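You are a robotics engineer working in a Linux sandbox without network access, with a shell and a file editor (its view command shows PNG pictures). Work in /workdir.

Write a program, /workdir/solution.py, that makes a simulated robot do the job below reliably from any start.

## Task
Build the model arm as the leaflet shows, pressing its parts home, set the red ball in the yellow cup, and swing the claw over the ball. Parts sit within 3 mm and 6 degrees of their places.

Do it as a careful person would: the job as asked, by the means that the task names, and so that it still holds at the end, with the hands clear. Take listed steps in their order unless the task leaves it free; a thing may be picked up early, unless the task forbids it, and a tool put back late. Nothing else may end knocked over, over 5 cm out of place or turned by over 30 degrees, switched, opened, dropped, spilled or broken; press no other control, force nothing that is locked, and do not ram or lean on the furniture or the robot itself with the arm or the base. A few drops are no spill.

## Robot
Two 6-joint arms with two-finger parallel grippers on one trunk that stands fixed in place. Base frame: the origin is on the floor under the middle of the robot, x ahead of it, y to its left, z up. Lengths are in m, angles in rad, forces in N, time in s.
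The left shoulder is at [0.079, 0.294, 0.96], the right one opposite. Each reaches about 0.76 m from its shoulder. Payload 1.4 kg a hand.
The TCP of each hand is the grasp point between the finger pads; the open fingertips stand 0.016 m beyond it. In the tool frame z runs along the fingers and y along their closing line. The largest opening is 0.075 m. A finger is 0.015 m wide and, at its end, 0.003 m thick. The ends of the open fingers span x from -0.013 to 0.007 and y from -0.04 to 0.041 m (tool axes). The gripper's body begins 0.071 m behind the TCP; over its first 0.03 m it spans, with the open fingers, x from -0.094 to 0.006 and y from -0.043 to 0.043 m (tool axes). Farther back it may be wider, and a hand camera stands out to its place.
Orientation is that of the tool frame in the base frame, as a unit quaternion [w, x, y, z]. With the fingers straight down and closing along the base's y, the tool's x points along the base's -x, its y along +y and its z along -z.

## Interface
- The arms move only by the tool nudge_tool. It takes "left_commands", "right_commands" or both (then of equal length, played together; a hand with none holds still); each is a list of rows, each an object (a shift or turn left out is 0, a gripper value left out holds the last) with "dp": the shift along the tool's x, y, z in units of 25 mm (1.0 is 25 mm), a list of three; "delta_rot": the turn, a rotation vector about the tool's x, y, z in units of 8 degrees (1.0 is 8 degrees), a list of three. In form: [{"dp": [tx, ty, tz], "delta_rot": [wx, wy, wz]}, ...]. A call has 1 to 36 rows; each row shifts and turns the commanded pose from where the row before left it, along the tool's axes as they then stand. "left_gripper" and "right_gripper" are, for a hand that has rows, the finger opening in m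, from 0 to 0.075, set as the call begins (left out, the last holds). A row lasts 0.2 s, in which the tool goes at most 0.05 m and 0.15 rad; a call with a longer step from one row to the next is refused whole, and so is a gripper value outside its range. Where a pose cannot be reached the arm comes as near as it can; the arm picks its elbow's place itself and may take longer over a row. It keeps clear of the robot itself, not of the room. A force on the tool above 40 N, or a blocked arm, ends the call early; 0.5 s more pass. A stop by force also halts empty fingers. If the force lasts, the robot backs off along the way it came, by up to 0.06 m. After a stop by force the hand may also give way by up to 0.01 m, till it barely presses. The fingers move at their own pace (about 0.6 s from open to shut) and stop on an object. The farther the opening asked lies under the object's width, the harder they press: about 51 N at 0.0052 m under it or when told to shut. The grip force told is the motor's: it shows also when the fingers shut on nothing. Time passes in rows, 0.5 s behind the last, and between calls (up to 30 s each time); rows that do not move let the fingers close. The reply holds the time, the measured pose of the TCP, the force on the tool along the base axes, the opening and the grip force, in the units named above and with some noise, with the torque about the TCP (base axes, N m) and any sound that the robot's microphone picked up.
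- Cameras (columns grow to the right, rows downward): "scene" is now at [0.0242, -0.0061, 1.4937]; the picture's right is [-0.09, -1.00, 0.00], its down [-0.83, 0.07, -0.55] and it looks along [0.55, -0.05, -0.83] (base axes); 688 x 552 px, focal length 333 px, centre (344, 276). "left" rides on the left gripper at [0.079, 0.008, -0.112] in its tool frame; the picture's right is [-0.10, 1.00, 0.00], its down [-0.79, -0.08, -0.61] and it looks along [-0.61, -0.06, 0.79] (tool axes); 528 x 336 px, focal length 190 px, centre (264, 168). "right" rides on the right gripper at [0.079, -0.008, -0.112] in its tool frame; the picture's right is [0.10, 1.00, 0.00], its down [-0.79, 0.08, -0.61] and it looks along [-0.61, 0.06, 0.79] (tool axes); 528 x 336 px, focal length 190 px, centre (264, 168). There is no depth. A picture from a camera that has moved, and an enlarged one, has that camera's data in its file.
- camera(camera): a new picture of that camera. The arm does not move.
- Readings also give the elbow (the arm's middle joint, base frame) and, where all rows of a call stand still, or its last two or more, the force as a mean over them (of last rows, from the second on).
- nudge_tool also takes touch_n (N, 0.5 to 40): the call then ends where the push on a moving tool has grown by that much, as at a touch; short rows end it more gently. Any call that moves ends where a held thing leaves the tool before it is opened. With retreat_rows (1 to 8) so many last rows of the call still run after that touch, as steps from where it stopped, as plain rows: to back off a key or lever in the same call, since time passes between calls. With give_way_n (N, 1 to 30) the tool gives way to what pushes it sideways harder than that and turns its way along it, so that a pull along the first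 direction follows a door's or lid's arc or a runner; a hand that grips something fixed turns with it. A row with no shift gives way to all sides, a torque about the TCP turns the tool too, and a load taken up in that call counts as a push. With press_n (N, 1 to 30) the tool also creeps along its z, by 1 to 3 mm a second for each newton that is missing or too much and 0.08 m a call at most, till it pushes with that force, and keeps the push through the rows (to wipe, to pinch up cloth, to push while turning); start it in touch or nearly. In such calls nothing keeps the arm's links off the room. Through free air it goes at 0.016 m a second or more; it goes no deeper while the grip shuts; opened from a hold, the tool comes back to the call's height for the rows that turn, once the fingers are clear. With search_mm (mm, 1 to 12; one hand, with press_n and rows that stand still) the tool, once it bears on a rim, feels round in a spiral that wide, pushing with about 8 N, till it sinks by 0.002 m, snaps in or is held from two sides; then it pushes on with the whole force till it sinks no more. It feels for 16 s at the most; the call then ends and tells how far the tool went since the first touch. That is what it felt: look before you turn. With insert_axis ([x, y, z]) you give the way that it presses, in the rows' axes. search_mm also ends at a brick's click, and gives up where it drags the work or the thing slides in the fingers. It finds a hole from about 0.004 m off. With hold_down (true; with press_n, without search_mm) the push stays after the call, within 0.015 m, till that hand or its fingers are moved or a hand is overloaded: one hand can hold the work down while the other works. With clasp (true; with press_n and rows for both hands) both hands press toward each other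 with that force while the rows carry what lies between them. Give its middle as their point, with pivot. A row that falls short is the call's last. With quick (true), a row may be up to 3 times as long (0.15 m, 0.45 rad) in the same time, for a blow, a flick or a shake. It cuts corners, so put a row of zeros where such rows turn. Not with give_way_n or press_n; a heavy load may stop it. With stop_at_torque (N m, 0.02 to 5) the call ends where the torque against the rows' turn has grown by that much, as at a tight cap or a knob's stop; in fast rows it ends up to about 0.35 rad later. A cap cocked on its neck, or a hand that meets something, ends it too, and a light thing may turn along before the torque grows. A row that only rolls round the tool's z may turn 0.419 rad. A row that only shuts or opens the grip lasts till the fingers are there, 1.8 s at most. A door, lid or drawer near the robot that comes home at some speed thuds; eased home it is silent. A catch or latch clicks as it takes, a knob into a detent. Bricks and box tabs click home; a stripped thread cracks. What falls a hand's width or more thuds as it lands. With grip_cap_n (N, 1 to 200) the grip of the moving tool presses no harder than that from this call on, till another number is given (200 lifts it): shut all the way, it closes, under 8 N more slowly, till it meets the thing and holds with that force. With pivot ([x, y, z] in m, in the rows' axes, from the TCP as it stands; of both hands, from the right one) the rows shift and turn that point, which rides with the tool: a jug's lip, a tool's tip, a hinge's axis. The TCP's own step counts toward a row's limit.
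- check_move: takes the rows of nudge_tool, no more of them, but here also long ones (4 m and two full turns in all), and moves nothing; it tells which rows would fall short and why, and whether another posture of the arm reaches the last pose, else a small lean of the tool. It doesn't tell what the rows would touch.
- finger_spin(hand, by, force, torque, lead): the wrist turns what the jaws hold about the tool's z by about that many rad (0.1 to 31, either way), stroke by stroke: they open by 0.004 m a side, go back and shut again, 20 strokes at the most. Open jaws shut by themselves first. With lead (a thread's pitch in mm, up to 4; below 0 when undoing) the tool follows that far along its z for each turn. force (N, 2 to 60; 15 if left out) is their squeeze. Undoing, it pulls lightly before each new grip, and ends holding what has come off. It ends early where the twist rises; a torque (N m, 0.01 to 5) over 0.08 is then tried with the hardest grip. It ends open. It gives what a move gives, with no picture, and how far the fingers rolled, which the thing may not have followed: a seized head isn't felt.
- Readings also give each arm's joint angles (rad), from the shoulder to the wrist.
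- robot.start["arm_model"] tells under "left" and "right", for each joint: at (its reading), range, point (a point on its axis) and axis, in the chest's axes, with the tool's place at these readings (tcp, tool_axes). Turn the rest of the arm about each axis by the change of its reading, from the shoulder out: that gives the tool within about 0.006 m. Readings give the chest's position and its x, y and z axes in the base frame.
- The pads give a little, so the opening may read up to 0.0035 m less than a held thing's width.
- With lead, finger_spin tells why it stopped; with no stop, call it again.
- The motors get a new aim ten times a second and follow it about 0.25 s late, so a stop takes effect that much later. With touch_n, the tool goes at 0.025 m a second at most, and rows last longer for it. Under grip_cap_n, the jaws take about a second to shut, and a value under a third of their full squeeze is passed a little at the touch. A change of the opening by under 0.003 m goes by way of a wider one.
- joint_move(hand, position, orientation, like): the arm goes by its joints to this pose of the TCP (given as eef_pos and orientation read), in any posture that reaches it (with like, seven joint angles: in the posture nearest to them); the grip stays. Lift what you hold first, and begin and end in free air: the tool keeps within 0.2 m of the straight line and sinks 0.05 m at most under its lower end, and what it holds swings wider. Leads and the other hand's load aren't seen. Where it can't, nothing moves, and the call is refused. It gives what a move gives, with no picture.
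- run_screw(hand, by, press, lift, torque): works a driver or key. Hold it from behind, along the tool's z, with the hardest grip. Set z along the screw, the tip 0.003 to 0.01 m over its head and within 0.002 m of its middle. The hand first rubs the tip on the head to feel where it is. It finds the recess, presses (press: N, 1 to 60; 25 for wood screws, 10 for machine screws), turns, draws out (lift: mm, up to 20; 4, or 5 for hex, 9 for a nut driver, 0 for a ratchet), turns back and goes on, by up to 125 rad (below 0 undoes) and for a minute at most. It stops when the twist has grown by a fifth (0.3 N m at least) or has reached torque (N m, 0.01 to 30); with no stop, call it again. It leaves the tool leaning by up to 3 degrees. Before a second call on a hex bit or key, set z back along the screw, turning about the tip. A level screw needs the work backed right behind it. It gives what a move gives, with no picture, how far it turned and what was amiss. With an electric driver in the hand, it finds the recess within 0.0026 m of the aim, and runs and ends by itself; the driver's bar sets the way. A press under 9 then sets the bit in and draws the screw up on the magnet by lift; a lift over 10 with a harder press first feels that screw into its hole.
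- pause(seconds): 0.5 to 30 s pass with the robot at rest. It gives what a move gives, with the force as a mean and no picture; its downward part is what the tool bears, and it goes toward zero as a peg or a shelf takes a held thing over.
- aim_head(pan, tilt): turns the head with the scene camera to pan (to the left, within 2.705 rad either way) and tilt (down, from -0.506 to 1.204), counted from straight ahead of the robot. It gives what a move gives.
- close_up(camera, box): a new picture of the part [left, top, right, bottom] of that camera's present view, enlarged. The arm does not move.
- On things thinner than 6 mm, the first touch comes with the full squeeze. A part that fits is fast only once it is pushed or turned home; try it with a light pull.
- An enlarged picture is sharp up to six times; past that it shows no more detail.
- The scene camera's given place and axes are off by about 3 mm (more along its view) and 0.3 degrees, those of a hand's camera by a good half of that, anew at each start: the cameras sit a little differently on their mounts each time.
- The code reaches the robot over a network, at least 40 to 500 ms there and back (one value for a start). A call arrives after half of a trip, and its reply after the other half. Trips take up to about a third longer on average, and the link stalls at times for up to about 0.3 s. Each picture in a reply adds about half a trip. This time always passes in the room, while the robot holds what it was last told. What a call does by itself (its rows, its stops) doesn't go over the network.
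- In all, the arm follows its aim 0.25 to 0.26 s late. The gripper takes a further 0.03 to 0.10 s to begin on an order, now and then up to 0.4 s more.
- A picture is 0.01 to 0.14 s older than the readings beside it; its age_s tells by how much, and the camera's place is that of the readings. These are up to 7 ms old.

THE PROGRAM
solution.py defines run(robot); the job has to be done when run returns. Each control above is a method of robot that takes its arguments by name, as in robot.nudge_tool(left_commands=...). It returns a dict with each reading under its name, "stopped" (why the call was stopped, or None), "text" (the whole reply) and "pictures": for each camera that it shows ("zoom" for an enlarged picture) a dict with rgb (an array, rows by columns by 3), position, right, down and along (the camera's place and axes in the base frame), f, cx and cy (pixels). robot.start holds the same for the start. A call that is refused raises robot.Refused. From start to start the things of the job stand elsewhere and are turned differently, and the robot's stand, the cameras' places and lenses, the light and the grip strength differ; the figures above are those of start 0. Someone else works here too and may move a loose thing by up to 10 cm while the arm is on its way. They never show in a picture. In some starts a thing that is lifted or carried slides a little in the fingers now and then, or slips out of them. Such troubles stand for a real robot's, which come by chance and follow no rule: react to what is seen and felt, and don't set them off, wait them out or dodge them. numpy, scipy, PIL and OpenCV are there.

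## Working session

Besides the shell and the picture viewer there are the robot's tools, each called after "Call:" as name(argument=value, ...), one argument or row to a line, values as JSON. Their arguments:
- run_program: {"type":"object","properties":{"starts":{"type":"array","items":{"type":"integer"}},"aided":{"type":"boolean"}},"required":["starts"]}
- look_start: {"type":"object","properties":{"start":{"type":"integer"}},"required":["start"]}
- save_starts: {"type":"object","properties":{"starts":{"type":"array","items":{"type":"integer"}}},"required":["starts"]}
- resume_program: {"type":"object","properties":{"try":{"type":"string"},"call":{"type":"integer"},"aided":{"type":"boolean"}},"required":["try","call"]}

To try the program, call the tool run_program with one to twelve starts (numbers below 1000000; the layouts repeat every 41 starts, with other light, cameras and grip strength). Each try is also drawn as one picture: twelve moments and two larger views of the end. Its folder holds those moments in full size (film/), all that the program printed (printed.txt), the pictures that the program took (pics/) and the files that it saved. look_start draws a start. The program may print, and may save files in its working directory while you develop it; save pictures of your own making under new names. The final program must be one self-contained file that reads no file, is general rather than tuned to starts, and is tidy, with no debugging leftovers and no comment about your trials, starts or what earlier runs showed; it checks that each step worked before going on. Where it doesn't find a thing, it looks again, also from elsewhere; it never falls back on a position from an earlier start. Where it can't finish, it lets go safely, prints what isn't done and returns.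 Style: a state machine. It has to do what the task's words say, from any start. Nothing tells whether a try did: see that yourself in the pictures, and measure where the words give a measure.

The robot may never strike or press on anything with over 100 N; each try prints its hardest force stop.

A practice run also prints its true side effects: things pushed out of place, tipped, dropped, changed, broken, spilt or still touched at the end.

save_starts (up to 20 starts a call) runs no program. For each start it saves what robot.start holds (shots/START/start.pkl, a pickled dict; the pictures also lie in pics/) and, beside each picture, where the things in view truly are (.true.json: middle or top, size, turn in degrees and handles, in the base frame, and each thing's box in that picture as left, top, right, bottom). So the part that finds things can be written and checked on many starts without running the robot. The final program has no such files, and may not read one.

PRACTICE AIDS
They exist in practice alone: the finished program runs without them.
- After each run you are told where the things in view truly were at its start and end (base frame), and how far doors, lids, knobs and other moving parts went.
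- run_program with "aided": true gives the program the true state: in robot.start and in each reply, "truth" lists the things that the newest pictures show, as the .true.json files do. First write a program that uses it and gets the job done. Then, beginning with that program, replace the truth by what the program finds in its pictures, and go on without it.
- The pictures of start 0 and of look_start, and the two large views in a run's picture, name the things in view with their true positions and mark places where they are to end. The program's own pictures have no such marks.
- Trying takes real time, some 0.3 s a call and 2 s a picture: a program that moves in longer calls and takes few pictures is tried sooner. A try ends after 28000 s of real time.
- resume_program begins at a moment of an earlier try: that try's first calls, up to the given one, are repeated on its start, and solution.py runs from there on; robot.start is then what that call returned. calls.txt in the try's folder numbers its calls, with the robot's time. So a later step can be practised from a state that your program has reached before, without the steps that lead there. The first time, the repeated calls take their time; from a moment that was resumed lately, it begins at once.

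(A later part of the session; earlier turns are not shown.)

```bash
cd /workdir && cat src/k_routes.py src/l_job.py dev/trace.py mk.sh
```

```text
# ---------------------------------------------------------------------------------------------
# Routes of a part to its seat: straight there, by a free spot, or from hand to hand
# ---------------------------------------------------------------------------------------------

class State(enum.Enum):
    (BEGIN, SURVEY, SEARCH, CHOOSE, PICK, STAGE, HAND_OVER, MOUNT, INSPECT, SWING, VERIFY, RECOVER, GIVE_UP,
     DONE) = range(14)


class Route:
    """What is to be done next with a part: the state, the holds that it needs, and the cost of all the way."""

    def __init__(self, cost=np.inf, state=None, *holds, angle=None):
        self.cost, self.state, self.holds, self.angle = cost, state, holds, angle


def cheapest(routes):
    return min(routes, key=lambda route: route.cost, default=Route())


class Router:
    """Plans for one part and one seat. A clasp is a pair of an arm and a grasp."""

    STAGING, PASSING = 3.0, 4.0

    def __init__(self, world, arms, part, step, misgivings):
        self.world, self.arms, self.part, self.step, self.misgivings = world, arms, part, step, misgivings
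        self.kind, self.scene = KINDS[part.name], world.scene(without=part)
        self.clasps = list(itertools.product(arms, self.kind.holds))

    def holds(self, clasps, T, picking, rise=12 * MM):
        found = {clasp: best_hold(*clasp, self.kind, T, self.scene, picking, rise) for clasp in clasps}
        return {clasp: hold for clasp, hold in found.items() if hold}

    def price(self, clasp):
        return clasp[1].cost + self.misgivings.get(clasp, 0)

    def mounts(self, clasps):
        """For each clasp that can press the part home, the route that does so."""
        holds = self.holds([clasp for clasp in clasps if clasp[1].fits], self.world.seat(self.step), False,
                           self.step.travel + 12 * MM)
        return {clasp: Route(hold.cost, State.MOUNT, hold) for clasp, hold in holds.items()}

    def spots(self):
        """Poses in which the part would rest on the board, on the base or between them, with a cost for each."""
        plates = [(body, *PLATES[body.name]) for body in self.world.bodies() if body.name in PLATES]
        corners = [apply(body.T, np.c_[rectangle(-x, x, -y, y), np.zeros(4)]) for body, (x, y), _ in plates]
        desk = ConvexHull(np.concatenate(corners)[:, :2]).equations
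        grid = list(itertools.product(np.arange(0.27, 0.63, 0.025), np.arange(-0.35, 0.3, 0.025)))
        places, costs = [], []
        for rest in self.kind.rests[:self.kind.steady]:
            low = skin(self.part.at(rest))
            low = low[low[:, 2] < 6 * MM]
            low = low[ConvexHull(low[:, :2]).vertices] if len(low) > 2 else np.zeros((1, 3))
            for yaw in np.arange(0, 360, 20 * len(self.kind.turns)) * DEG:
                poses = np.array([flat_pose(x, y, self.world.floor, yaw) for x, y in grid])
                feet = poses[:, None, :3, 3] + low @ rot(EZ * yaw).T
                cost = np.where((feet[..., :2] @ desk[:, :2].T + desk[:, 2]).max((1, 2)) < -5 * MM, 0.2, np.inf)
                for body, half, top in plates:
                    within = (np.abs(apply(inverse(body.T), feet)[..., :2]) < half - 10 * MM).all((1, 2))
                    poses[within, 2, 3], cost[within] = body.T[2, 3] + top, 0.5 * (body.name == "base")
                places.append(poses[cost < np.inf] @ rest)
                costs.append(cost[cost < np.inf])
        return np.concatenate(places), np.concatenate(costs)

    def staged(self, firsts, onward):
        """The cheapest route that lays the part down from one clasp and takes it up in another.

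        firsts and onward give the cost of the way to and from each clasp.
        """
        def table(costs):
            return np.array([cost + np.min([reach_cost(arm.chain, places @ (turn @ grasp.T))
                                            for turn in self.kind.turns], axis=0)
                             for (arm, grasp), cost in costs.items()])

        def best_at(costs, bounds, T, picking):
            best = Route()
            for bound, clasp in sorted(zip(bounds, costs), key=lambda pair: pair[0])[:8]:
                hold = bound < best.cost - 0.2 and best_hold(*clasp, self.kind, T, self.scene, picking)
                best = cheapest([best, Route(costs[clasp] + hold.cost, None, hold)]) if hold else best
            return best

        if not firsts or not onward:
            return Route()
        places, extra = self.spots()
        putting, taking = table(firsts), table(onward)
        bounds = self.STAGING + extra + putting.min(0) + taking.min(0)
        best, tried = Route(), []
        for index in np.argsort(bounds):
            T = places[index]
            if bounds[index] >= best.cost - 0.3 or len(tried) > (15 if best.state else 80):
                break
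            if any(np.abs((T - other) * (0.04, 0.04, 0.04, 1)).max() < 0.026 for other in tried) \
                    or self.scene.clearance(self.part.at(raised(T, 10 * MM))) < 9 * MM:
                continue
            tried.append(T)
            take = best_at(onward, taking[:, index], T, True)
            put = best_at(firsts, putting[:, index], T, False) if take.holds else take
            best = cheapest([best, Route(self.STAGING + extra[index] + put.cost + take.cost, State.STAGE, *put.holds)])
        return best

    def meetings(self):
        """Poses of the part in the air between the arms."""
        ahead = np.mean([body.T[0, 3] for body in self.world.bodies() if body.name in PLATES])
        turns = Rotation.random(1200, random_state=0).as_matrix()
        return np.array([pose((ahead - back, side, self.world.floor + height), turn)
                         for back, side, height in ((0.04, 0.0, 0.13), (0.05, 0.07, 0.16), (0.08, 0.0, 0.22))
                         for turn in turns])

    def get_along(self, giving, taking):
        """The cost of two grippers passing each other on one part."""
        key = (giving, taking)
        if key not in self.kind.pairs:
            part = [self.part.at(np.eye(4))]
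            gapes = [grasp.width + 2 * spare for grasp, spare in zip(key, PASSING_GAPS)]
            least = np.inf
            for mover, other in ((1, 0), (0, 1)):
                there = Scene(gripper(key[other].T, key[other].width))
                for back in (0, 0.02, 0.05):
                    T = backed(key[mover].T, back)
                    if least > 3 * MM:
                        least = min(least, there.hand_clearance(T, gapes[mover]))
                    if least > 3 * MM and not giving.taken and Scene(part).hand_clearance(T, gapes[mover]) < 1 * MM:
                        least = 0
            self.kind.pairs[key] = squeeze_cost(least / 3, 1 * MM)
        return self.kind.pairs[key]

    def passes(self, clasps, onward):
        """For each clasp, the cheapest route that hands the part to the other arm."""
        def arms_clear(give, take):
            postures = [hold.arm.chain.solve(hold.T)[0] for hold in (give, take)]
            giver = Scene(give.arm.bodies(postures[0], give.gape))
            return (min(giver.arm_clearance(take.arm.chain, postures[1]), giver.hand_clearance(take.T, take.gape) * 5,
                        self.scene.clearance(self.part.at(give.part)) - 10 * MM,
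                        *(self.scene.hand_clearance(hold.T, hold.gape) for hold in (give, take)),
                        *(self.scene.arm_clearance(hold.arm.chain, q) for hold, q in zip((give, take), postures)))
                    > 12 * MM)

        def in_air(arm, grasp):
            return reach_cost(arm.chain, places @ grasp.T, least=0.02 if grasp.taken else 0.12) \
                + np.where(arm.chain.solve(backed(places @ grasp.T, 0.06))[1] > 0.03, 0, np.inf)

        places = self.meetings()
        taking = {clasp: cost + in_air(*clasp) for clasp, cost in onward.items()}
        routes = {}
        for giver, grasp in clasps:
            takers = [clasp for clasp in taking if clasp[0] is not giver]
            giving, best = takers and in_air(giver, grasp), Route()
            for clasp in sorted(takers, key=lambda clasp: (giving + taking[clasp]).min()):
                costs = self.PASSING + giving + taking[clasp]
                costs += self.get_along(grasp, clasp[1]) if costs.min() < best.cost - 0.3 else np.inf
                for index in np.argsort(costs)[:12]:
                    if costs[index] >= best.cost:
                        break
                    holds = [Hold(arm, each, places[index], 0, 0, each.width + 2 * spare)
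                             for (arm, each), spare in zip(((giver, grasp), clasp), PASSING_GAPS)]
                    best = Route(costs[index], State.HAND_OVER, *holds) if arms_clear(*holds) else best
            if best.state:
                routes[giver, grasp] = best
        return routes

    def costs_of(self, routes):
        return {clasp: route.cost + self.price(clasp) for clasp, route in routes.items() if not clasp[1].taken}

    def from_above(self):
        """The clasps that suit the part when it has been laid down."""
        return [clasp for clasp in self.clasps
                if any((rest @ clasp[1].T)[2, 2] < -0.75 for rest in self.kind.rests[:self.kind.steady])]

    def onward(self, firsts):
        """The cheapest route from any of some clasps, each with the cost of getting it."""
        def joined(routes):
            return [Route(firsts[clasp] + route.cost, route.state, *route.holds)
                    for clasp, route in routes.items() if clasp in firsts]

        mounts = self.mounts(firsts)
        best = cheapest(joined(mounts))
        floor = min(firsts.values(), default=np.inf)
        if best.cost > floor + self.STAGING + 1:
            mounts = self.costs_of({**mounts, **self.mounts(clasp for clasp in self.clasps if clasp not in firsts)})
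            best = cheapest([best, self.staged(firsts, mounts)])
            if best.cost > floor + self.PASSING + 5 and mounts:
                best = cheapest([best] + joined(self.passes(firsts, mounts)))
            if best.cost > floor + self.STAGING + self.PASSING + 6 and mounts:
                best = cheapest([best, self.staged(firsts, self.costs_of(self.passes(self.from_above(), mounts)))])
        return best

    def aside(self, firsts):
        """The route that lays the part where it can best be fetched when its turn comes."""
        mounts = self.costs_of(self.mounts(self.clasps))
        costs = {clasp: 15 + self.price(clasp) for clasp in self.from_above()}
        if self.part.name == "jaw":
            costs.update(self.costs_of(self.passes(costs, mounts)))
        return self.staged(firsts, {**costs, **mounts})

    def picks(self):
        """For each clasp that can take the part where it lies, the hold."""
        return self.holds(self.clasps, self.part.T, True)

    def from_rest(self, picks, plan):
        """The route that begins with picking the part up."""
        best = plan({clasp: hold.cost + self.price(clasp) for clasp, hold in picks.items()})
        if not best.state:
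            return best
        return Route(best.cost, State.PICK, picks[best.holds[0].arm, best.holds[0].grasp])

    def from_hand(self, arm, plan):
        """The route of the part as it really lies in the fingers."""
        return plan({(arm, Grasp(inverse(arm.grip), arm.grasp.width, 0, arm.grasp.fits, taken=True)): 0.0})


def ease_of_pick(world, arms, part):
    """The cost of the easiest way to take a part where it lies."""
    kind, scene, best = KINDS[part.name], world.scene(without=part), np.inf
    for arm, grasp in sorted(itertools.product(arms, kind.holds), key=lambda clasp: clasp[1].cost):
        hold = grasp.cost < best - 1 and best_hold(arm, grasp, kind, part.T, scene, True)
        best = min(best, grasp.cost + hold.cost) if hold else best
    return best


def swing_route(world, arms, target):
    """The push on the boom that brings it nearest to an angle."""
    kind, routes = KINDS["boom"], []
    angles = np.linspace(world.swing(), target, int(abs(target - world.swing()) / (10 * DEG)) + 2)
    worlds = [world.imagined(swing=angle) for angle in angles]
    scenes = [each.scene(without=each.model["boom"]) for each in worlds]
    for arm, grasp in itertools.product(arms, BOOM_PUSHES):
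        holds = list(itertools.takewhile(bool, (best_hold(arm, grasp, kind, each.model["boom"].T, scene, False)
                                                for each, scene in zip(worlds, scenes))))
        if len(holds) > 1:
            holds[0].gape = min(hold.gape for hold in holds)
            cost = grasp.cost + max(hold.cost for hold in holds) + 4 * (len(angles) - len(holds))
            routes.append(Route(cost, State.SWING, holds[0], angle=angles[len(holds) - 1]))
    return cheapest(routes)


def room_route(world, arms, step):
    """A swing of the claw, if that makes a seat much easier to reach. It keeps the claw away from the cup."""
    def ease(angle):
        router = Router(world.imagined(swing=angle), arms, Body(step.kind, KINDS[step.kind].shape), step, {})
        return min(router.costs_of(router.mounts(router.clasps)).values(), default=np.inf)

    present = ease(None) if "boom" in world.model else 0
    if present > 5.5:
        cost, angle = min((ease(angle) + abs(angle - world.swing()), angle) for angle in np.arange(20, 51, 6) * DEG)
        if cost < present - 1.5:
            return swing_route(world, arms, angle)
    return Route()


def next_route(world, arms, misgivings):
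    """The part to be moved next, and its route."""
    steps = world.to_do()

    def early(part):
        """A part that the next step would bury is first laid aside."""
        index = max(i for i, step in enumerate(steps) if step.kind == part.name)
        return Router(world.imagined(steps[:index]), arms, part, steps[index], misgivings)

    for arm in arms:
        if arm.load:
            router = Router(world, arms, arm.load, steps[0], misgivings)
            if arm.load.name == steps[0].kind:
                return arm.load, router.from_hand(arm, router.onward)
            router = early(arm.load)
            return arm.load, router.from_hand(arm, router.aside)
    route = room_route(world, arms, steps[0])
    if route.state:
        return None, route
    after = world.imagined(steps[:1])
    for part in world.loose:
        if KINDS[part.name].holds and part.name != steps[0].kind:
            later = ease_of_pick(after, arms, part) if norm(part.middle - world.seat(steps[0])[:3, 3]) < 0.3 else 0
            if later > 3 and later > ease_of_pick(world, arms, part) + 1.5:
                router = early(part)
                route = router.from_rest(Router(world, arms, part, steps[0], {}).picks(), router.aside)
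                if route.state:
                    return part, route
    routers = [Router(world, arms, part, steps[0], misgivings) for part in world.loose if part.name == steps[0].kind]
    return min(((router.part, router.from_rest(router.picks(), router.onward)) for router in routers),
               key=lambda pair: pair[1].cost)
# ---------------------------------------------------------------------------------------------
# The job, as a state machine
# ---------------------------------------------------------------------------------------------

DESK = (0.24, 0.76, -0.66, 0.44)


def desk_pictures(robot, floor):
    """Enlarged pictures from the head that together show the desk."""
    view = View(robot.camera(camera="scene")["pictures"]["scene"])
    corners = view.project(np.array(list(itertools.product(DESK[:2], DESK[2:], (floor, floor + 0.06)))))
    low, high = np.clip([corners.min(0) - 8, corners.max(0) + 8], 0, view.size)
    size = view.size / min(1650 / view.f, 6)
    counts = np.ceil((high - low - 8) / (size - 2)).astype(int)
    return [View(robot.close_up(camera="scene", box=[*corner, *(corner + size).tolist()])["pictures"]["zoom"])
            for corner in itertools.product(*(np.linspace(a, b, n).tolist() for a, b, n in zip(low, high - size, counts)))]


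class Job:
    """Each state is a method that does its work and gives the next state."""

    PATIENCE = 7

    def __init__(self, robot):
        self.robot, self.world = robot, World()
        self.hands = [Hand(robot, side, self.world) for side in ("left", "right")]
        for hand, partner in zip(self.hands, self.hands[::-1]):
            hand.partner = partner
        self.part, self.route, self.step = None, None, None
        self.misgivings, self.troubles, self.swings = {}, 0, 0

    def run(self):
        state = State.BEGIN
        while state is not State.DONE:
            try:
                state = getattr(self, state.name.lower())()
            except (Trouble, self.robot.Refused) as trouble:
                print(f"Trouble: {trouble}.")
                self.troubles += 1
                state = State.RECOVER if self.troubles <= self.PATIENCE else State.GIVE_UP

    def hand_for(self, hold):
        hold.arm.partner.park()
        return hold.arm

    def begin(self):
        for hand in self.hands:
            hand.jump(PARKED)
            hand.parked = True
        self.robot.aim_head(pan=-0.04, tilt=0.98)
        return State.SURVEY

    def survey(self):
        for hand in self.hands:
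            hand.park()
        Finder(desk_pictures(self.robot, self.world.floor), self.world, DESK).survey()
        return State.CHOOSE

    def search(self):
        raise Trouble(f"the {self.step.name} is not to be found")

    def choose(self):
        world = self.world
        if not world.to_do():
            self.route = swing_route(world, self.hands, 0.0)
            return State.SWING if abs(world.swing()) > SWING_SLACK else State.VERIFY
        self.step = world.to_do()[0]
        if not any(body.name == self.step.kind for body in world.loose + world.carried):
            return State.SEARCH
        self.part, self.route = next_route(world, self.hands, self.misgivings)
        if not self.route.state:
            raise Trouble(f"there is no way to bring the {self.step.name} to its place")
        return self.route.state

    def pick(self):
        self.hand_for(*self.route.holds).pick(self.part, *self.route.holds)
        return State.CHOOSE

    def stage(self):
        self.hand_for(*self.route.holds).lay_down(*self.route.holds)
        return State.CHOOSE

    def hand_over(self):
        give, take = self.route.holds
        self.hand_for(give).partner.take_over(give, take)
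        return State.CHOOSE

    def mount(self):
        self.hand_for(*self.route.holds).fit_part(self.step, *self.route.holds)
        return State.INSPECT

    def inspect(self):
        miss = self.route.holds[0].arm.inspect(self.step)
        print(f"The {self.step.name} is in place, seen {miss / MM:.1f} mm from its seat.")
        self.misgivings, self.troubles = {}, 0
        return State.CHOOSE

    def swing(self):
        if not self.route.state:
            raise Trouble("there is no way to swing the claw")
        self.hand_for(self.route.holds[0]).push_boom(self.route.holds[0], self.route.angle)
        return State.CHOOSE

    def verify(self):
        self.survey()
        print(f"The model is built, the ball is in its cup, and the claw is {self.world.swing() / DEG:.1f} deg off it.")
        return State.DONE

    def recover(self):
        for hold in self.route.holds if self.route else ():
            clasp = (hold.arm, hold.arm.grasp if hold.grasp.taken else hold.grasp)
            self.misgivings[clasp] = self.misgivings.get(clasp, 0) + 1.0
        self.route = None
        for hand in self.hands:
            hand.withdraw()
        return State.SURVEY

    def give_up(self):
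        print("Not done: " + ", ".join([step.name for step in self.world.to_do()] + ["swinging the claw"]) + ".")
        return State.DONE


def run(robot):
    Job(robot).run()
import pickle,time as _t,sys,traceback
np.set_printoptions(precision=1,suppress=True,linewidth=220)
REC=[]; PICS=[]; NO=[0]; LOGF=open('log.txt','w'); JOB=[None]; NOW=[0.]
def log(*a): print(*a,file=LOGF,flush=True)
def g6(s): return '[%s | %s]'%(' '.join('%.1f'%x for x in s[:3]/MM),' '.join('%.1f'%x for x in s[3:]/DEG))
def heard(r): return [l for l in r['text'].split('\n') if not l.startswith(('left','right','time','chest','head'))and l.strip()]
_fit=Fit.__init__
def _f(self,views,bodies,others,centre,prior,*a,**k):
    _fit(self,views,bodies,others,centre,prior,*a,**k)
    if hasattr(views[0],'no'):
        who=sys._getframe(1); who=who.f_back if who.f_code.co_name in('locate','fitted','<genexpr>') else who
        log('     fit#%d/%d'%(views[0].no,len(REC)),who.f_code.co_name,bodies[0].name if len(bodies)==1 else len(bodies),g6(self.step),'m%.2f n%d'%(self.match,self.count))
        REC.append((views[0].no,views[0].T.copy(),[(b.name,self.motion@b.T) for b in bodies],[(b.name,b.T.copy()) for b in others],self.step))
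Fit.__init__=_f
_pic=Arm.picture
def _p(self,box):
    v=_pic(self,box); v.no=NO[0]; NO[0]+=1; PICS.append((v.no,self.hand,self.read.copy(),self.aim.copy(),self.mount,v.f,v.centre,self.opening,self.reply['time'])); cv2.imwrite('v%03d.jpg'%v.no,v.rgb[:,:,::-1],[1,95]); return v
Arm.picture=_p
_send=Arm.send; CALLS=[0]
def _s(self,aims,opening=None,**o):
    want=getattr(self,'want',None); self.want=None
    r=_send(self,aims,opening,**o); NOW[0]=self.reply['time']; f=sys._getframe(1); names=[]
    while f and len(names)<3 and f.f_code.co_name not in('_w','run'):
        if f.f_code.co_name not in('follow','_fo'): names.append(f.f_code.co_name)
        f=f.f_back
    log('   %.0f %s %s n%d'%(NOW[0],self.hand[0],'<'.join(names),len(aims)),'at',(self.T[:3,3]*1000).round(1),'miss '+g6(gap(self.T,self.chain.forward(want))) if want is not None else '','w%.1f'%(self.opening*1000),'F',self.reply[self.hand+'_force'],heard(self.reply) or '')
    return r
Arm.send=_s
_follow=Arm.follow
def _fo(self,path,*a,**k):
    self.want=np.array(path[-1]); return _follow(self,path,*a,**k)
Arm.follow=_fo
_press=Arm.press
def _pr(self,goal,point,force):
    _press(self,goal,point,force)
    if self.load: log('      press %.0f N'%force,'part-point',((self.held.T[:3,3]-point)*1000).round(1))
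Arm.press=_pr
_seat=Hand.find_seat
def _se(self,step):
    s=_seat(self,step); log('    seat: part is off',g6(gap(s,self.held.T)),'swing %.1f'%(self.world.swing()/DEG),'grip',g6(gap(self.grasp.T,inverse(self.grip)))); return s
Hand.find_seat=_se
def desc(h):
    T=h.T; return '%s(%.0f,%.0f,%.0f)t%.0f/g%.0f%s c%.1f'%(h.arm.hand[0].upper(),*(h.part[:2,3]*1000),(h.part[2,3]-h.arm.world.floor)*1000,np.degrees(np.arccos(-T[2,2])),h.gape*1000,'L' if h.lean else '',h.cost)
def snapshot(j):
    w=j.world; return dict(floor=w.floor,loose=[(b.name,b.T) for b in w.loose],model={n:(b.name,b.T) for n,b in w.model.items()},clutter=[b.shape.solids[0]['corners'] for b in w.clutter],
      hands=[dict(load=h.load and h.load.name,grasp=h.grasp and (h.grasp.T,h.grasp.width,h.grasp.fits),**{k:getattr(h,k) for k in('error','doubt','sag','band','aim','read','mount','grip','parked','gape','load_match')}) for h in j.hands])
SNAPS=[]
def wrap(name):
    f=getattr(Job,name)
    def _w(self):
        JOB[0]=self; t0=_t.process_time(); r=self.route
        if name=='choose': SNAPS.append((CALLS[0],pickle.dumps(snapshot(self)))); dump()
        else: log('== %.0f call %d'%(NOW[0],CALLS[0]),name.upper(),self.part.name if self.part and name in('pick','stage','hand_over','mount') else '',' '.join(map(desc,r.holds))+' route %.1f'%r.cost if r and name in('pick','stage','hand_over','mount','swing') else '')
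        try: return f(self)
        except Exception as e: log('!! %s: %s'%(type(e).__name__,e)); raise
        finally:
            if _t.process_time()-t0>8: log('  (%s cpu %.0fs)'%(name,_t.process_time()-t0))
            if name=='survey': log('  world',' '.join('%s(%.0f,%.0f,%.0f)'%(b.name[:4],*(b.middle-self.world.floor*EZ)*1000) for b in self.world.loose),'missing',self.world.missing(),'swing %.1f'%(self.world.swing()/DEG) if self.world.model else '')
    setattr(Job,name,_w)
for _n in State:
    if _n is not State.DONE: wrap(_n.name.lower())
def dump(): pickle.dump((REC,PICS,SNAPS),open('rec.pkl','wb'))
_print=print
def print(*a,**k):
    _print(*a,**k)
    if 'file' not in k: _print('>>',*a,file=LOGF,flush=True)
class Counting:
    def __init__(s,r): s.r=r; s.start=r.start; s.Refused=r.Refused
    def __getattr__(s,n):
        def call(**k): CALLS[0]+=1; return getattr(s.r,n)(**k)
        return call
def run(robot):
    try: Job(Counting(robot)).run()
    except Exception: log(traceback.format_exc()); raise
    finally: dump()
#!/bin/sh
# mk.sh [dev files...] : concatenate sources (and dev files) into solution.py
cd /workdir; python3 - "$@" <<'P'
import sys,glob
open('solution.py','w').write('\n\n'.join(open(f).read().rstrip('\n')+'\n' for f in sorted(glob.glob('src/[a-z]_*.py'))+sys.argv[1:]))
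P
python3 -m py_compile solution.py
```

```bash
cd /workdir && cat dev/brief.sh && grep -n '^==\|^!!\|^>>\|world' runs/016_start8/log.txt | cut -c1-260 | head -100; ls runs/016_start8 | grep -v '^v[0-9]'; head -5 runs/016_start8/calls.txt
```

```text
#!/bin/sh
# brief.sh run from-pattern to-pattern
sed -n "/$2/,/$3/p" runs/$1/log.txt | awk '/fit#/{split($1,a,"[#/]"); no=a[2]; next} /seat: /{s="#" no " " $0; sub(/ +seat: part is off/," off",s); next} /line_up</{lu++; next} /push_home<fit/{if(p)print p; p=""; print s, "lu" lu; lu=0; s=""; next} /press<_pr/{h=($0~/snap/)?"SNAP":""; next} /press [0-9]+ N/{x=$0; sub(/.*part-point/,"",x); gsub(/ +/," ",x); p=p " " $2 x h; next} /go<fit_part|let_go<fit/{if(p)print p; p=""; if(s)print "    after" s; s=""; next} /^(==|!!|>>)/{print}' | cut -c1-${W:-260}
1:== 0 call 0 BEGIN  
2:== 0 call 3 SURVEY  
4:  world leaf(671,65,131) boar(487,177,33) ball(623,-363,26) cup(542,165,15) cont(521,327,20) boom(423,250,26) stru(488,89,47) oran(486,239,26) gree(469,35,20) blue(552,239,20) weig(364,59,5) weig(367,241,5) jaw(387,-29,10) jaw(653,-205,10) missing [] swing 5
5:== 0 call 12 PICK cup L(542,165,5)t10/g58 c0.5 route 5.4
19:== 48 call 22 STAGE cup L(420,75,5)t10/g58 c1.2 route 5.5
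100:== 68 call 33 PICK cup R(420,76,4)t0/g58 c1.5 route 1.7
122:== 101 call 49 MOUNT cup R(466,-333,14)t2/g58 c0.0 route 0.0
152:== 125 call 64 INSPECT  
158:>> The cup is in place, seen 0.7 mm from its seat.
159:== 125 call 65 PICK blue L(552,239,5)t0/g45 c0.2 route 4.4
173:== 149 call 76 STAGE blue L(420,100,5)t1/g45 c0.4 route 4.4
191:== 165 call 86 PICK blue R(420,99,5)t20/g45 c0.2 route 0.8
208:== 196 call 100 MOUNT blue R(414,-248,14)t20/g45 c0.2 route 0.2
497:== 371 call 267 INSPECT  
503:>> The blue motor is in place, seen 0.9 mm from its seat.
504:== 371 call 268 PICK controller L(521,327,5)t30/g66 c0.1 route 1.8
519:== 394 call 280 MOUNT controller L(460,-100,14)t30/g58 c1.2 route 1.2
560:== 424 call 303 INSPECT  
566:>> The controller is in place, seen 0.2 mm from its seat.
568:== 424 call 304 PICK orange L(486,239,5)t40/g45 c0.3 route 1.7
585:== 466 call 316 MOUNT orange L(462,-173,26)t42/g45 c0.1 route 0.1
635:== 500 call 340 INSPECT  
641:>> The orange motor is in place, seen 0.3 mm from its seat.
642:== 500 call 341 PICK strut L(480,89,5)t40/g38 c0.1 route 1.6
661:== 520 call 350 MOUNT strut L(462,-173,58)t40/g38 c0.4 route 0.4
770:== 587 call 408 INSPECT  
776:>> The strut is in place, seen 0.4 mm from its seat.
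777:== 587 call 409 PICK boom L(422,290,5)t0/g38 c0.5 route 6.2
790:== 605 call 418 STAGE boom L(450,115,5)t1/g38 c0.8 route 6.0
807:== 622 call 428 PICK boom R(448,116,5)t30/g38 c1.5 route 2.3
825:== 653 call 442 MOUNT boom R(483,-186,133)t31/g38 c0.2 route 0.2
883:== 693 call 474 INSPECT  
889:>> The boom is in place, seen 1.2 mm from its seat.
891:== 693 call 475 PICK weight R(364,59,-0)t10/g48 c1.0 route 1.3
974:== 727 call 490 MOUNT weight R(441,-160,148)t9/g48 c0.3 route 0.3
1113:!! Trouble: the boom does not show where it was
1114:>> Trouble: the boom does not show where it was.
1115:== 762 call 515 RECOVER  
1117:== 765 call 516 SURVEY  
1119:  world leaf(671,65,131) boar(487,178,32) ball(624,-363,26) gree(468,31,20) weig(367,241,5) jaw(387,-29,10) jaw(653,-205,10) missing [] swing 57.4
1120:== 771 call 527 MOUNT weight R(441,-159,148)t48/g48 c0.3 route 0.3
1424:!! Trouble: the lower counterweight does not go home
1426:>> Trouble: the lower counterweight does not go home.
1427:== 942 call 679 RECOVER  
1429:== 944 call 680 SURVEY  
1432:  world leaf(671,65,131) boar(487,178,32) ball(624,-363,26) gree(468,31,20) weig(367,241,5) jaw(387,-29,10) jaw(653,-205,10) missing [] swing 57.6
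1433:== 950 call 691 MOUNT weight R(441,-159,148)t48/g48 c0.3 route 0.3
1772:!! Trouble: the lower counterweight does not go home
1774:>> Trouble: the lower counterweight does not go home.
1775:== 1150 call 866 RECOVER  
1777:== 1152 call 867 SURVEY  
1779:  world leaf(671,65,131) boar(487,178,32) ball(624,-363,26) gree(468,31,20) weig(367,241,5) jaw(387,-29,10) jaw(653,-205,10) missing [] swing 57.5
1780:== 1158 call 878 MOUNT weight R(441,-159,148)t49/g48 c0.4 route 0.4
2068:!! Trouble: the boom does not show where it was
2070:>> Trouble: the boom does not show where it was.
2071:== 1326 call 1027 RECOVER  
2073:== 1328 call 1028 SURVEY  
2075:  world leaf(671,65,131) boar(487,178,32) ball(624,-363,26) gree(468,31,20) weig(367,241,5) jaw(387,-29,10) jaw(653,-205,10) missing [] swing 57.5
2076:== 1334 call 1039 MOUNT weight R(441,-159,148)t47/g48 c0.3 route 0.3
2386:!! Trouble: the lower counterweight does not go home
2388:>> Trouble: the lower counterweight does not go home.
2389:== 1510 call 1194 RECOVER  
2391:== 1512 call 1195 SURVEY  
2393:  world leaf(671,65,131) boar(487,178,32) ball(624,-363,26) gree(468,31,20) weig(367,241,5) jaw(387,-29,10) jaw(653,-205,10) missing [] swing 57.5
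2394:== 1517 call 1206 MOUNT weight R(441,-159,148)t47/g48 c0.3 route 0.3
2725:!! Trouble: the lower counterweight does not go home
2727:>> Trouble: the lower counterweight does not go home.
2728:== 1707 call 1374 RECOVER  
2730:== 1709 call 1375 SURVEY  
2732:  world leaf(671,65,131) boar(487,178,32) ball(624,-363,26) gree(468,31,20) weig(367,241,5) jaw(387,-29,10) jaw(653,-205,10) missing [] swing 57.5
2733:== 1715 call 1386 MOUNT weight R(441,-159,148)t46/g48 c0.3 route 0.3
3059:!! Trouble: the lower counterweight does not go home
3061:>> Trouble: the lower counterweight does not go home.
3062:== 1898 call 1549 RECOVER  
3064:== 1900 call 1550 SURVEY  
3066:  world leaf(671,65,131) boar(487,178,32) ball(624,-363,26) gree(468,31,20) weig(367,241,5) jaw(387,-29,10) jaw(653,-205,10) missing [] swing 57.5
3067:== 1906 call 1561 MOUNT weight R(441,-159,148)t47/g48 c0.3 route 0.3
3401:!! Trouble: the lower counterweight does not go home
3403:>> Trouble: the lower counterweight does not go home.
3404:== 2093 call 1732 GIVE_UP  
3405:>> Not done: lower counterweight, upper counterweight, green motor, left jaw, right jaw, ball, swinging the claw.
calls.txt
film
film.png
log.txt
pics
printed.txt
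rec.pkl
solution.py
1 1.8 s joint_move
2 3.7 s joint_move
3 4.9 s aim_head
4 5.2 s camera
5 5.5 s close_up
```

```bash
cd /workdir && grep -n '^==\|^!!\|^>>' runs/016_start3/log.txt | cut -c1-200 | head -130; ls -la --time-style=full-iso runs/016_start3/v000.jpg runs/016_start3/v100.jpg runs/016_start3/v200.jpg runs/016_start3/pics | head; ls runs/016_start3/pics | wc -l; ls runs/016_start3/v*.jpg | wc -l
```

```text
1:== 0 call 0 BEGIN  
2:== 0 call 3 SURVEY  
5:== 0 call 12 PICK cup R(337,-73,5)t0/g58 c0.2 route 0.4
21:== 56 call 24 MOUNT cup R(404,-413,14)t1/g58 c0.0 route 0.0
61:== 86 call 46 INSPECT  
67:>> The cup is in place, seen 0.7 mm from its seat.
68:== 86 call 47 PICK blue R(458,146,5)t40/g75 c0.4 route 2.9
83:== 108 call 58 MOUNT blue R(350,-329,14)t39/g75 c0.1 route 0.1
129:== 146 call 83 INSPECT  
135:>> The blue motor is in place, seen 0.3 mm from its seat.
136:== 146 call 84 PICK controller L(427,235,5)t40/g66 c0.1 route 2.8
151:== 174 call 96 MOUNT controller L(394,-180,14)t39/g58 c2.6 route 2.6
228:== 235 call 140 INSPECT  
234:>> The controller is in place, seen 0.7 mm from its seat.
235:== 235 call 141 PICK orange R(409,139,5)t30/g75 c0.2 route 2.3
254:== 274 call 157 MOUNT orange R(397,-254,26)t30/g75 c0.2 route 0.2
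379:== 357 call 220 INSPECT  
385:>> The orange motor is in place, seen 1.1 mm from its seat.
386:== 357 call 221 PICK strut L(460,60,5)t50/g38 c0.3 route 2.7
403:== 386 call 235 MOUNT strut L(397,-253,58)t49/g38 c0.8 route 0.8
453:== 426 call 263 INSPECT  
459:>> The strut is in place, seen 0.9 mm from its seat.
460:== 426 call 264 PICK boom L(328,197,5)t0/g38 c0.4 route 4.7
474:== 448 call 274 STAGE boom L(350,115,5)t0/g38 c0.9 route 4.7
489:== 470 call 285 PICK boom R(351,114,5)t10/g38 c0.8 route 1.0
507:== 502 call 300 MOUNT boom R(418,-267,133)t10/g38 c0.1 route 0.1
559:== 546 call 329 INSPECT  
565:>> The boom is in place, seen 1.9 mm from its seat.
567:== 546 call 330 PICK weight R(350,14,5)t0/g48 c0.7 route 0.9
582:== 574 call 341 MOUNT weight R(377,-238,148)t0/g48 c0.2 route 0.2
728:== 672 call 415 INSPECT  
734:>> The lower counterweight is in place, seen 1.5 mm from its seat.
735:== 672 call 416 PICK weight R(259,50,-0)t0/g48 c0.7 route 1.0
755:== 700 call 430 MOUNT weight R(378,-238,159)t1/g48 c0.2 route 0.2
1130:!! Trouble: the upper counterweight does not go home
1132:>> Trouble: the upper counterweight does not go home.
1133:== 885 call 574 RECOVER  
1135:== 887 call 575 SURVEY  
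1138:== 892 call 586 MOUNT weight R(378,-238,159)t5/g48 c0.0 route 0.0
1544:!! Trouble: the upper counterweight does not go home
1546:>> Trouble: the upper counterweight does not go home.
1547:== 1168 call 795 RECOVER  
1549:== 1170 call 796 SURVEY  
1552:== 1174 call 807 MOUNT weight R(378,-238,159)t7/g48 c0.0 route 0.0
2005:!! Trouble: the upper counterweight does not go home
2007:>> Trouble: the upper counterweight does not go home.
2008:== 1436 call 1006 RECOVER  
2010:== 1438 call 1007 SURVEY  
2013:== 1442 call 1018 MOUNT weight R(378,-238,159)t8/g48 c0.0 route 0.0
2154:== 1546 call 1089 INSPECT  
2160:>> The upper counterweight is in place, seen 1.1 mm from its seat.
2161:== 1546 call 1090 PICK green R(277,-284,-0)t10/g45 c0.2 route 0.3
2177:== 1572 call 1102 MOUNT green R(433,-282,148)t10/g45 c0.1 route 0.1
2414:== 1721 call 1221 INSPECT  
2420:>> The green motor is in place, seen 1.5 mm from its seat.
2421:== 1721 call 1222 PICK jaw R(442,-68,57)t20/g42 c0.1 route 1.7
2437:== 1747 call 1234 MOUNT jaw R(532,-341,147)t23/g42 c0.8 route 0.8
2785:!! Trouble: the left jaw does not go home
2787:>> Trouble: the left jaw does not go home.
2788:== 1944 call 1396 RECOVER  
2790:== 1946 call 1397 SURVEY  
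2793:== 1950 call 1408 MOUNT jaw R(533,-340,147)t24/g42 c0.5 route 0.5
2863:== 2010 call 1444 INSPECT  
2869:>> The left jaw is in place, seen 1.1 mm from its seat.
2870:== 2010 call 1445 PICK jaw L(428,-36,18)t5/g24L c1.8 route 8.9
2886:== 2037 call 1458 HAND_OVER jaw L(355,0,130)t56/g18 c0.0 R(355,0,130)t39/g42 c0.0 route 5.6
2905:== 2077 call 1477 MOUNT jaw R(519,-359,148)t19/g42 c0.8 route 0.8
3317:!! Trouble: the right jaw does not go home
3319:>> Trouble: the right jaw does not go home.
3320:== 2289 call 1645 RECOVER  
3322:== 2291 call 1646 SURVEY  
3325:== 2297 call 1657 MOUNT jaw R(524,-353,147)t21/g42 c0.5 route 0.5
3800:!! Trouble: the right jaw does not go home
3802:>> Trouble: the right jaw does not go home.
3803:== 2529 call 1833 RECOVER  
3805:== 2531 call 1834 SURVEY  
3809:== 2537 call 1845 MOUNT jaw R(524,-353,147)t19/g42 c0.6 route 0.6
4169:== 2783 call 2029 INSPECT  
4175:>> The right jaw is in place, seen 1.3 mm from its seat.
4176:== 2783 call 2030 PICK ball R(405,-513,-0)t0/g70 c0.0 route 0.0
4194:== 2806 call 2043 MOUNT ball R(404,-413,30)t1/g70 c0.0 route 0.0
4230:== 2832 call 2062 INSPECT  
4236:>> The ball is in place, seen 0.5 mm from its seat.
4237:== 2832 call 2063 SWING  R(419,-266,133)t10/g38 c0.0 route 0.2
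4278:== 2870 call 2083 VERIFY  
4279:== 2870 call 2083 SURVEY  
4282:>> The model is built, the ball is in its cup, and the claw is 0.1 deg off it.
-rw-r--r-- 1 agent agent 44756 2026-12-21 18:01:35.503836884 +0000 runs/016_start3/v000.jpg
-rw-r--r-- 1 agent agent 59656 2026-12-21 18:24:10.683148989 +0000 runs/016_start3/v100.jpg
-rw-r--r-- 1 agent agent 57570 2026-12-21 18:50:45.717452135 +0000 runs/016_start3/v200.jpg

runs/016_start3/pics:
total 127044
drwxr-xr-x 2 agent agent  36864 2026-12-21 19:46:12.766498062 +0000 .
drwxr-xr-x 4 agent agent  12288 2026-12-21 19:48:47.616058562 +0000 ..
-rw-r--r-- 1 agent agent    200 1970-01-01 00:00:00.000000000 +0000 000_left.json
-rw-r--r-- 1 agent agent 244257 1970-01-01 00:00:00.000000000 +0000 000_left.png
998
424
```

```bash
cd /workdir && grep -l search_mm dev/*.py runs/*/solution.py; sed -n 208,300p runs/016_start8/log.txt | cut -c1-200
```

```text
== 196 call 100 MOUNT blue R(414,-248,14)t20/g45 c0.2 route 0.2
   202 r travel<hover<fit_part n19 at [ 424.  -242.2  838.4] miss [-8.0 -2.0 -6.4 | -0.6 1.7 0.0] w27.1 F [5.6, 1.7, -1.5] 
     fit#26/127 find_load blue [-0.2 -0.3 0.3 | -0.5 -0.4 0.4] m0.79 n149
     fit#26/128 find_self 3 [-2.6 0.4 -1.7 | 0.2 0.6 0.2] m0.91 n690
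     fit#26/129 find_model turntable [0.0 0.0 0.0 | 0.0 -0.0 0.8] m0.95 n162
    seat: part is off [12.0 4.4 60.8 | -0.0 -2.7 0.3] swing 55.9 grip [-2.0 2.0 2.0 | 0.0 0.5 -0.7]
   205 r go<align<fit_part n7 at [ 418.3 -242.4  792.8] miss [0.9 -1.0 2.9 | 0.1 -0.6 -0.5] w27.1 F [0.6, 0.4, 0.6] 
     fit#27/130 find_load blue [0.1 -0.2 0.5 | 0.8 0.2 -0.2] m0.90 n149
     fit#27/131 find_self 3 [-0.6 -0.0 0.6 | -0.1 0.1 0.1] m0.81 n542
     fit#27/132 find_model turntable [0.0 -0.0 -0.0 | 0.0 -0.0 -0.0] m0.91 n157
    seat: part is off [4.1 4.2 13.2 | 1.0 -0.5 0.1] swing 55.8 grip [-2.1 1.9 1.5 | 0.2 -0.3 -0.6]
   206 r line_up<align<fit_part n2 at [ 414.2 -244.5  791.7] miss [3.4 0.9 0.5 | -0.2 -0.6 -0.1] w27.1 F [-1.2, 0.9, -1.3] 
   207 r line_up<align<fit_part n2 at [ 417.9 -243.6  795.8] miss [0.8 0.2 -1.1 | 0.2 -0.0 -0.1] w27.1 F [2.1, -0.8, -2.1] 
   208 r line_up<align<fit_part n2 at [ 420.6 -242.6  796. ] miss [-1.3 -0.8 -0.2 | -0.1 0.2 0.2] w27.1 F [0.3, 0.5, -0.6] 
   210 r line_up<align<fit_part n2 at [ 420.4 -243.2  796. ] miss [-1.0 -0.1 0.0 | 0.1 0.2 0.2] w27.1 F [-0.5, 0.3, -1.4] 
     fit#28/133 find_load blue [0.0 0.0 -0.0 | 0.1 0.0 -0.1] m0.92 n149
     fit#28/134 find_self 3 [-0.0 0.1 -0.3 | -0.0 0.0 0.1] m0.83 n537
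     fit#28/135 find_model turntable [0.0 -0.0 -0.0 | 0.0 -0.0 0.0] m0.91 n156
    seat: part is off [5.5 2.8 17.2 | 0.2 -0.9 -0.3] swing 55.9 grip [-2.1 1.9 1.5 | 0.2 -0.4 -0.5]
   211 r line_up<align<fit_part n2 at [ 418.1 -243.9  796.2] miss [1.4 0.6 0.1 | -0.0 -0.1 -0.1] w27.1 F [0.1, 0.8, -1.5] 
   212 r line_up<align<fit_part n2 at [ 419.5 -243.4  796.5] miss [-0.1 0.1 -0.3 | 0.1 0.0 -0.0] w27.1 F [0.0, -1.6, 0.5] 
     fit#29/136 find_load blue [0.0 -0.0 0.0 | -0.0 -0.1 -0.0] m0.90 n149
     fit#29/137 find_self 3 [-0.0 0.6 -0.0 | 0.1 0.0 0.1] m0.83 n527
     fit#29/138 find_model turntable [0.0 -0.0 -0.0 | 0.0 -0.0 -0.0] m0.92 n158
    seat: part is off [4.9 2.8 17.2 | 0.1 -1.0 0.1] swing 55.9 grip [-2.1 1.9 1.5 | 0.1 -0.4 -0.5]
   214 r line_up<align<fit_part n2 at [ 417.7 -244.   796.5] miss [1.9 0.6 -0.1 | 0.1 -0.2 -0.0] w27.1 F [-1.2, 1.0, -1.9] 
   215 r line_up<align<fit_part n2 at [ 419.3 -243.   796.4] miss [0.2 -0.3 0.1 | 0.1 -0.0 -0.1] w27.1 F [0.6, -1.0, -0.8] 
     fit#30/139 find_load blue [0.0 0.0 -0.0 | -0.0 -0.1 -0.0] m0.91 n149
     fit#30/140 find_self 3 [-0.3 1.2 0.1 | 0.0 0.0 0.2] m0.82 n523
     fit#30/141 find_model turntable [0.0 -0.0 0.0 | 0.0 -0.0 0.0] m0.93 n154
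    seat: part is off [4.9 2.8 17.4 | -0.0 -1.1 -0.0] swing 55.9 grip [-2.1 1.9 1.5 | -0.0 -0.4 -0.5]
   217 r line_up<align<fit_part n2 at [ 418.1 -244.4  796.1] miss [1.5 1.1 0.5 | -0.2 -0.2 0.2] w27.1 F [-0.2, -0.4, -1.5] 
   218 r line_up<align<fit_part n2 at [ 419.5 -242.3  796.4] miss [-0.2 -1.1 -0.3 | 0.1 0.3 -0.2] w27.1 F [0.7, -1.7, -0.6] 
   219 r line_up<align<fit_part n2 at [ 419.3 -241.4  796.2] miss [0.1 -1.9 0.2 | -0.2 -0.0 -0.3] w27.1 F [0.5, 1.3, -0.4] 
   220 r line_up<align<fit_part n2 at [ 418.7 -242.8  796.3] miss [0.5 -0.6 -0.2 | 0.0 -0.1 -0.2] w27.1 F [0.6, 0.8, -0.1] 
   221 r push_home<fit_part<mount n2 at [ 415.  -241.8  789.4] miss [-1.2 -1.7 -3.3 | -0.2 0.6 -0.1] w27.1 F [-1.5, -0.3, 5.8] 
   222 r press<_pr<push_home n2 at [ 415.1 -243.   789.4] miss [1.0 -0.7 -5.0 | -0.1 -0.2 -0.0] w27.1 F [1.3, 0.8, 9.0] 
      press 0 N part-point [-0.9  0.8 10.2]
   224 r press<_pr<push_home n2 at [ 415.1 -243.1  789.3] miss [0.9 -0.6 -4.9 | -0.1 -0.2 0.0] w27.1 F [1.5, 0.5, 12.6] 
      press 2 N part-point [-0.8  0.7 10.1]
   225 r press<_pr<push_home n2 at [ 415.1 -243.2  789.3] miss [0.9 -0.6 -5.0 | -0.2 -0.3 -0.1] w27.1 F [-0.2, 0.7, 13.6] 
      press 4 N part-point [-0.9  0.7 10.1]
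     fit#31/142 find_load blue [-0.6 0.1 -0.1 | 0.1 0.1 1.3] m0.78 n149
     fit#31/143 find_self 3 [-0.1 -1.9 0.3 | -0.1 0.1 -0.3] m0.80 n525
     fit#31/144 find_model turntable [0.0 -0.0 -0.0 | 0.0 -0.0 -0.1] m0.85 n171
    seat: part is off [-0.4 4.9 10.1 | 0.5 0.4 1.6] swing 55.8 grip [-2.0 2.5 1.7 | 0.1 -0.5 -1.7]
   227 r go<fit_part<mount n3 at [ 414.7 -240.7  793.6] miss [1.6 1.6 1.8 | -0.0 -0.4 -0.1] w27.1 F [-0.6, -0.3, -3.6] 
     fit#32/145 find_load blue [0.0 -0.0 0.0 | 0.0 0.2 0.1] m0.78 n149
     fit#32/146 find_self 3 [-0.4 1.9 -0.7 | 0.1 0.0 0.3] m0.78 n527
     fit#32/147 find_model turntable [-0.0 0.0 -0.0 | 0.0 -0.0 -0.0] m0.89 n170
    seat: part is off [-1.1 4.9 15.0 | 0.4 1.0 1.6] swing 55.8 grip [-2.0 2.5 1.6 | 0.3 -0.5 -1.8]
   228 r line_up<align<fit_part n2 at [ 420.7 -243.5  794.4] miss [-1.2 -0.1 -0.2 | -0.0 0.5 0.0] w27.1 F [-0.4, -0.9, -0.2] 
   229 r line_up<align<fit_part n2 at [ 419.3 -244.   794.6] miss [0.1 0.5 -0.3 | -0.1 -0.1 0.2] w27.1 F [-0.5, 0.4, -0.2] 
     fit#33/148 find_load blue [0.5 -0.1 0.1 | -0.1 -0.1 -1.2] m0.93 n149
     fit#33/149 find_self 3 [0.2 -1.1 0.6 | -0.1 -0.0 -0.1] m0.83 n510
     fit#33/150 find_model turntable [0.0 -0.0 -0.0 | 0.0 -0.0 -0.0] m0.92 n155
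    seat: part is off [3.7 4.0 15.1 | 0.2 0.1 -1.0] swing 55.8 grip [-2.1 2.0 1.5 | 0.2 -0.5 -0.6]
   231 r line_up<align<fit_part n2 at [ 416.4 -244.1  794.2] miss [2.4 0.8 0.0 | -0.1 -0.4 0.3] w27.1 F [-1.7, 0.3, 0.6] 
   232 r line_up<align<fit_part n2 at [ 417.9 -244.7  793.9] miss [0.9 1.3 0.3 | 0.2 -0.2 0.1] w27.1 F [1.4, -0.8, -0.6] 
   233 r line_up<align<fit_part n2 at [ 419.2 -244.4  794. ] miss [-0.6 0.9 -0.1 | 0.2 0.1 0.1] w27.1 F [2.3, -1.3, -0.4] 
   234 r line_up<align<fit_part n2 at [ 418.3 -243.8  793.7] miss [0.3 0.4 0.3 | 0.1 -0.1 -0.3] w27.1 F [0.0, -0.2, -0.5] 
     fit#34/151 find_load blue [0.0 0.0 -0.0 | -0.0 -0.1 -0.2] m0.89 n149
     fit#34/152 find_self 3 [-0.3 -0.8 -0.3 | -0.0 0.1 -0.0] m0.83 n523
     fit#34/153 find_model turntable [0.0 -0.0 -0.0 | 0.0 -0.0 -0.1] m0.90 n161
    seat: part is off [3.3 3.2 15.1 | 0.1 -0.1 0.2] swing 55.8 grip [-2.1 1.9 1.5 | 0.1 -0.4 -0.4]
   236 r line_up<align<fit_part n2 at [ 417.  -244.2  794.1] miss [1.8 0.7 0.1 | -0.0 -0.1 -0.3] w27.1 F [-2.2, 0.6, -0.9] 
   237 r line_up<align<fit_part n2 at [ 416.9 -243.   794.3] miss [1.7 -0.4 -0.2 | -0.0 -0.4 -0.3] w27.1 F [0.5, -1.3, -0.5] 
   238 r line_up<align<fit_part n2 at [ 418.4 -243.3  794.1] miss [0.3 -0.1 0.2 | 0.3 -0.1 0.3] w27.1 F [-0.2, 0.2, -0.1] 
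     fit#35/154 find_load blue [0.1 -0.0 0.0 | -0.0 -0.1 -0.1] m0.90 n150
     fit#35/155 find_self 3 [0.3 0.2 0.1 | 0.0 -0.0 -0.1] m0.83 n515
     fit#35/156 find_model turntable [0.0 -0.0 -0.0 | 0.0 -0.0 -0.1] m0.92 n158
    seat: part is off [3.1 2.3 15.2 | -0.2 -0.0 -0.3] swing 55.7 grip [-2.1 1.8 1.5 | 0.0 -0.4 -0.3]
   240 r line_up<align<fit_part n2 at [ 418.2 -242.8  794.3] miss [0.5 -0.6 0.1 | -0.1 0.2 0.0] w27.1 F [-2.2, 1.9, 0.4] 
   241 r line_up<align<fit_part n2 at [ 418.8 -244.4  794. ] miss [-0.3 0.9 0.2 | -0.1 -0.1 0.3] w27.1 F [-0.3, 0.8, -0.4] 
   242 r line_up<align<fit_part n2 at [ 418.7 -244.1  794.2] miss [-0.2 0.6 -0.2 | -0.1 0.2 -0.3] w27.1 F [0.1, -0.3, -0.1] 
   243 r line_up<align<fit_part n2 at [ 418.8 -243.2  793.8] miss [-0.3 -0.3 0.4 | 0.3 -0.0 -0.4] w27.1 F [1.5, -0.6, -0.4] 
     fit#36/157 find_load blue [-0.1 -0.0 -0.0 | -0.0 0.1 0.1] m0.94 n149
     fit#36/158 find_self 3 [0.1 0.2 -0.2 | 0.0 0.0 0.1] m0.83 n525
     fit#36/159 find_model turntable [0.0 -0.0 -0.0 | 0.0 -0.0 -0.0] m0.90 n159
    seat: part is off [4.5 3.0 15.2 | -0.2 -0.4 0.5] swing 55.7 grip [-2.1 1.9 1.5 | 0.1 -0.4 -0.4]
   245 r line_up<align<fit_part n2 at [ 418.5 -243.6  794.3] miss [0.3 0.2 0.1 | 0.2 0.4 -0.4] w27.1 F [-0.9, 1.3, 0.0] 
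   246 r push_home<fit_part<mount n2 at [ 416.  -244.5  789.2] miss [-1.5 0.4 -3.1 | -0.1 0.3 0.2] w27.1 F [-2.7, 0.0, 5.9] 
   247 r press<_pr<push_home n2 at [ 415.4 -244.4  789.5] miss [0.6 0.7 -5.3 | 0.2 -1.0 0.3] w27.1 F [2.2, -2.6, 11.1] 
      press 0 N part-point [-0.8 -0.7 10.4]
   248 r press<_pr<push_home n2 at [ 415.4 -244.3  789.4] miss [0.6 0.6 -4.9 | 0.2 -1.0 0.4] w27.1 F [2.7, -2.4, 15.1] 
      press 2 N part-point [-0.9 -0.6 10.3]
   249 r press<_pr<push_home n2 at [ 415.5 -244.1  789.4] miss [0.6 0.4 -4.9 | 0.1 -0.7 0.3] w27.1 F [1.7, -2.1, 16.8] 
      press 4 N part-point [-0.7 -0.3 10.2]
     fit#37/160 find_load blue [-0.0 0.0 -0.0 | 0.3 -0.2 -0.1] m0.81 n150
     fit#37/161 find_self 3 [-0.7 -0.1 0.2 | 0.0 0.1 0.0] m0.83 n497
     fit#37/162 find_model turntable [0.0 -0.0 -0.0 | 0.0 -0.0 0.1] m0.91 n157
    seat: part is off [1.0 2.6 10.1 | 0.3 0.3 -0.4] swing 55.7 grip [-2.1 1.9 1.6 | -0.1 -0.7 -0.3]
   251 r go<fit_part<mount n3 at [ 414.4 -243.9  793.2] miss [2.7 2.7 2.0 | -0.1 -0.3 0.2] w27.1 F [-0.9, 0.2, -3.2] 
```

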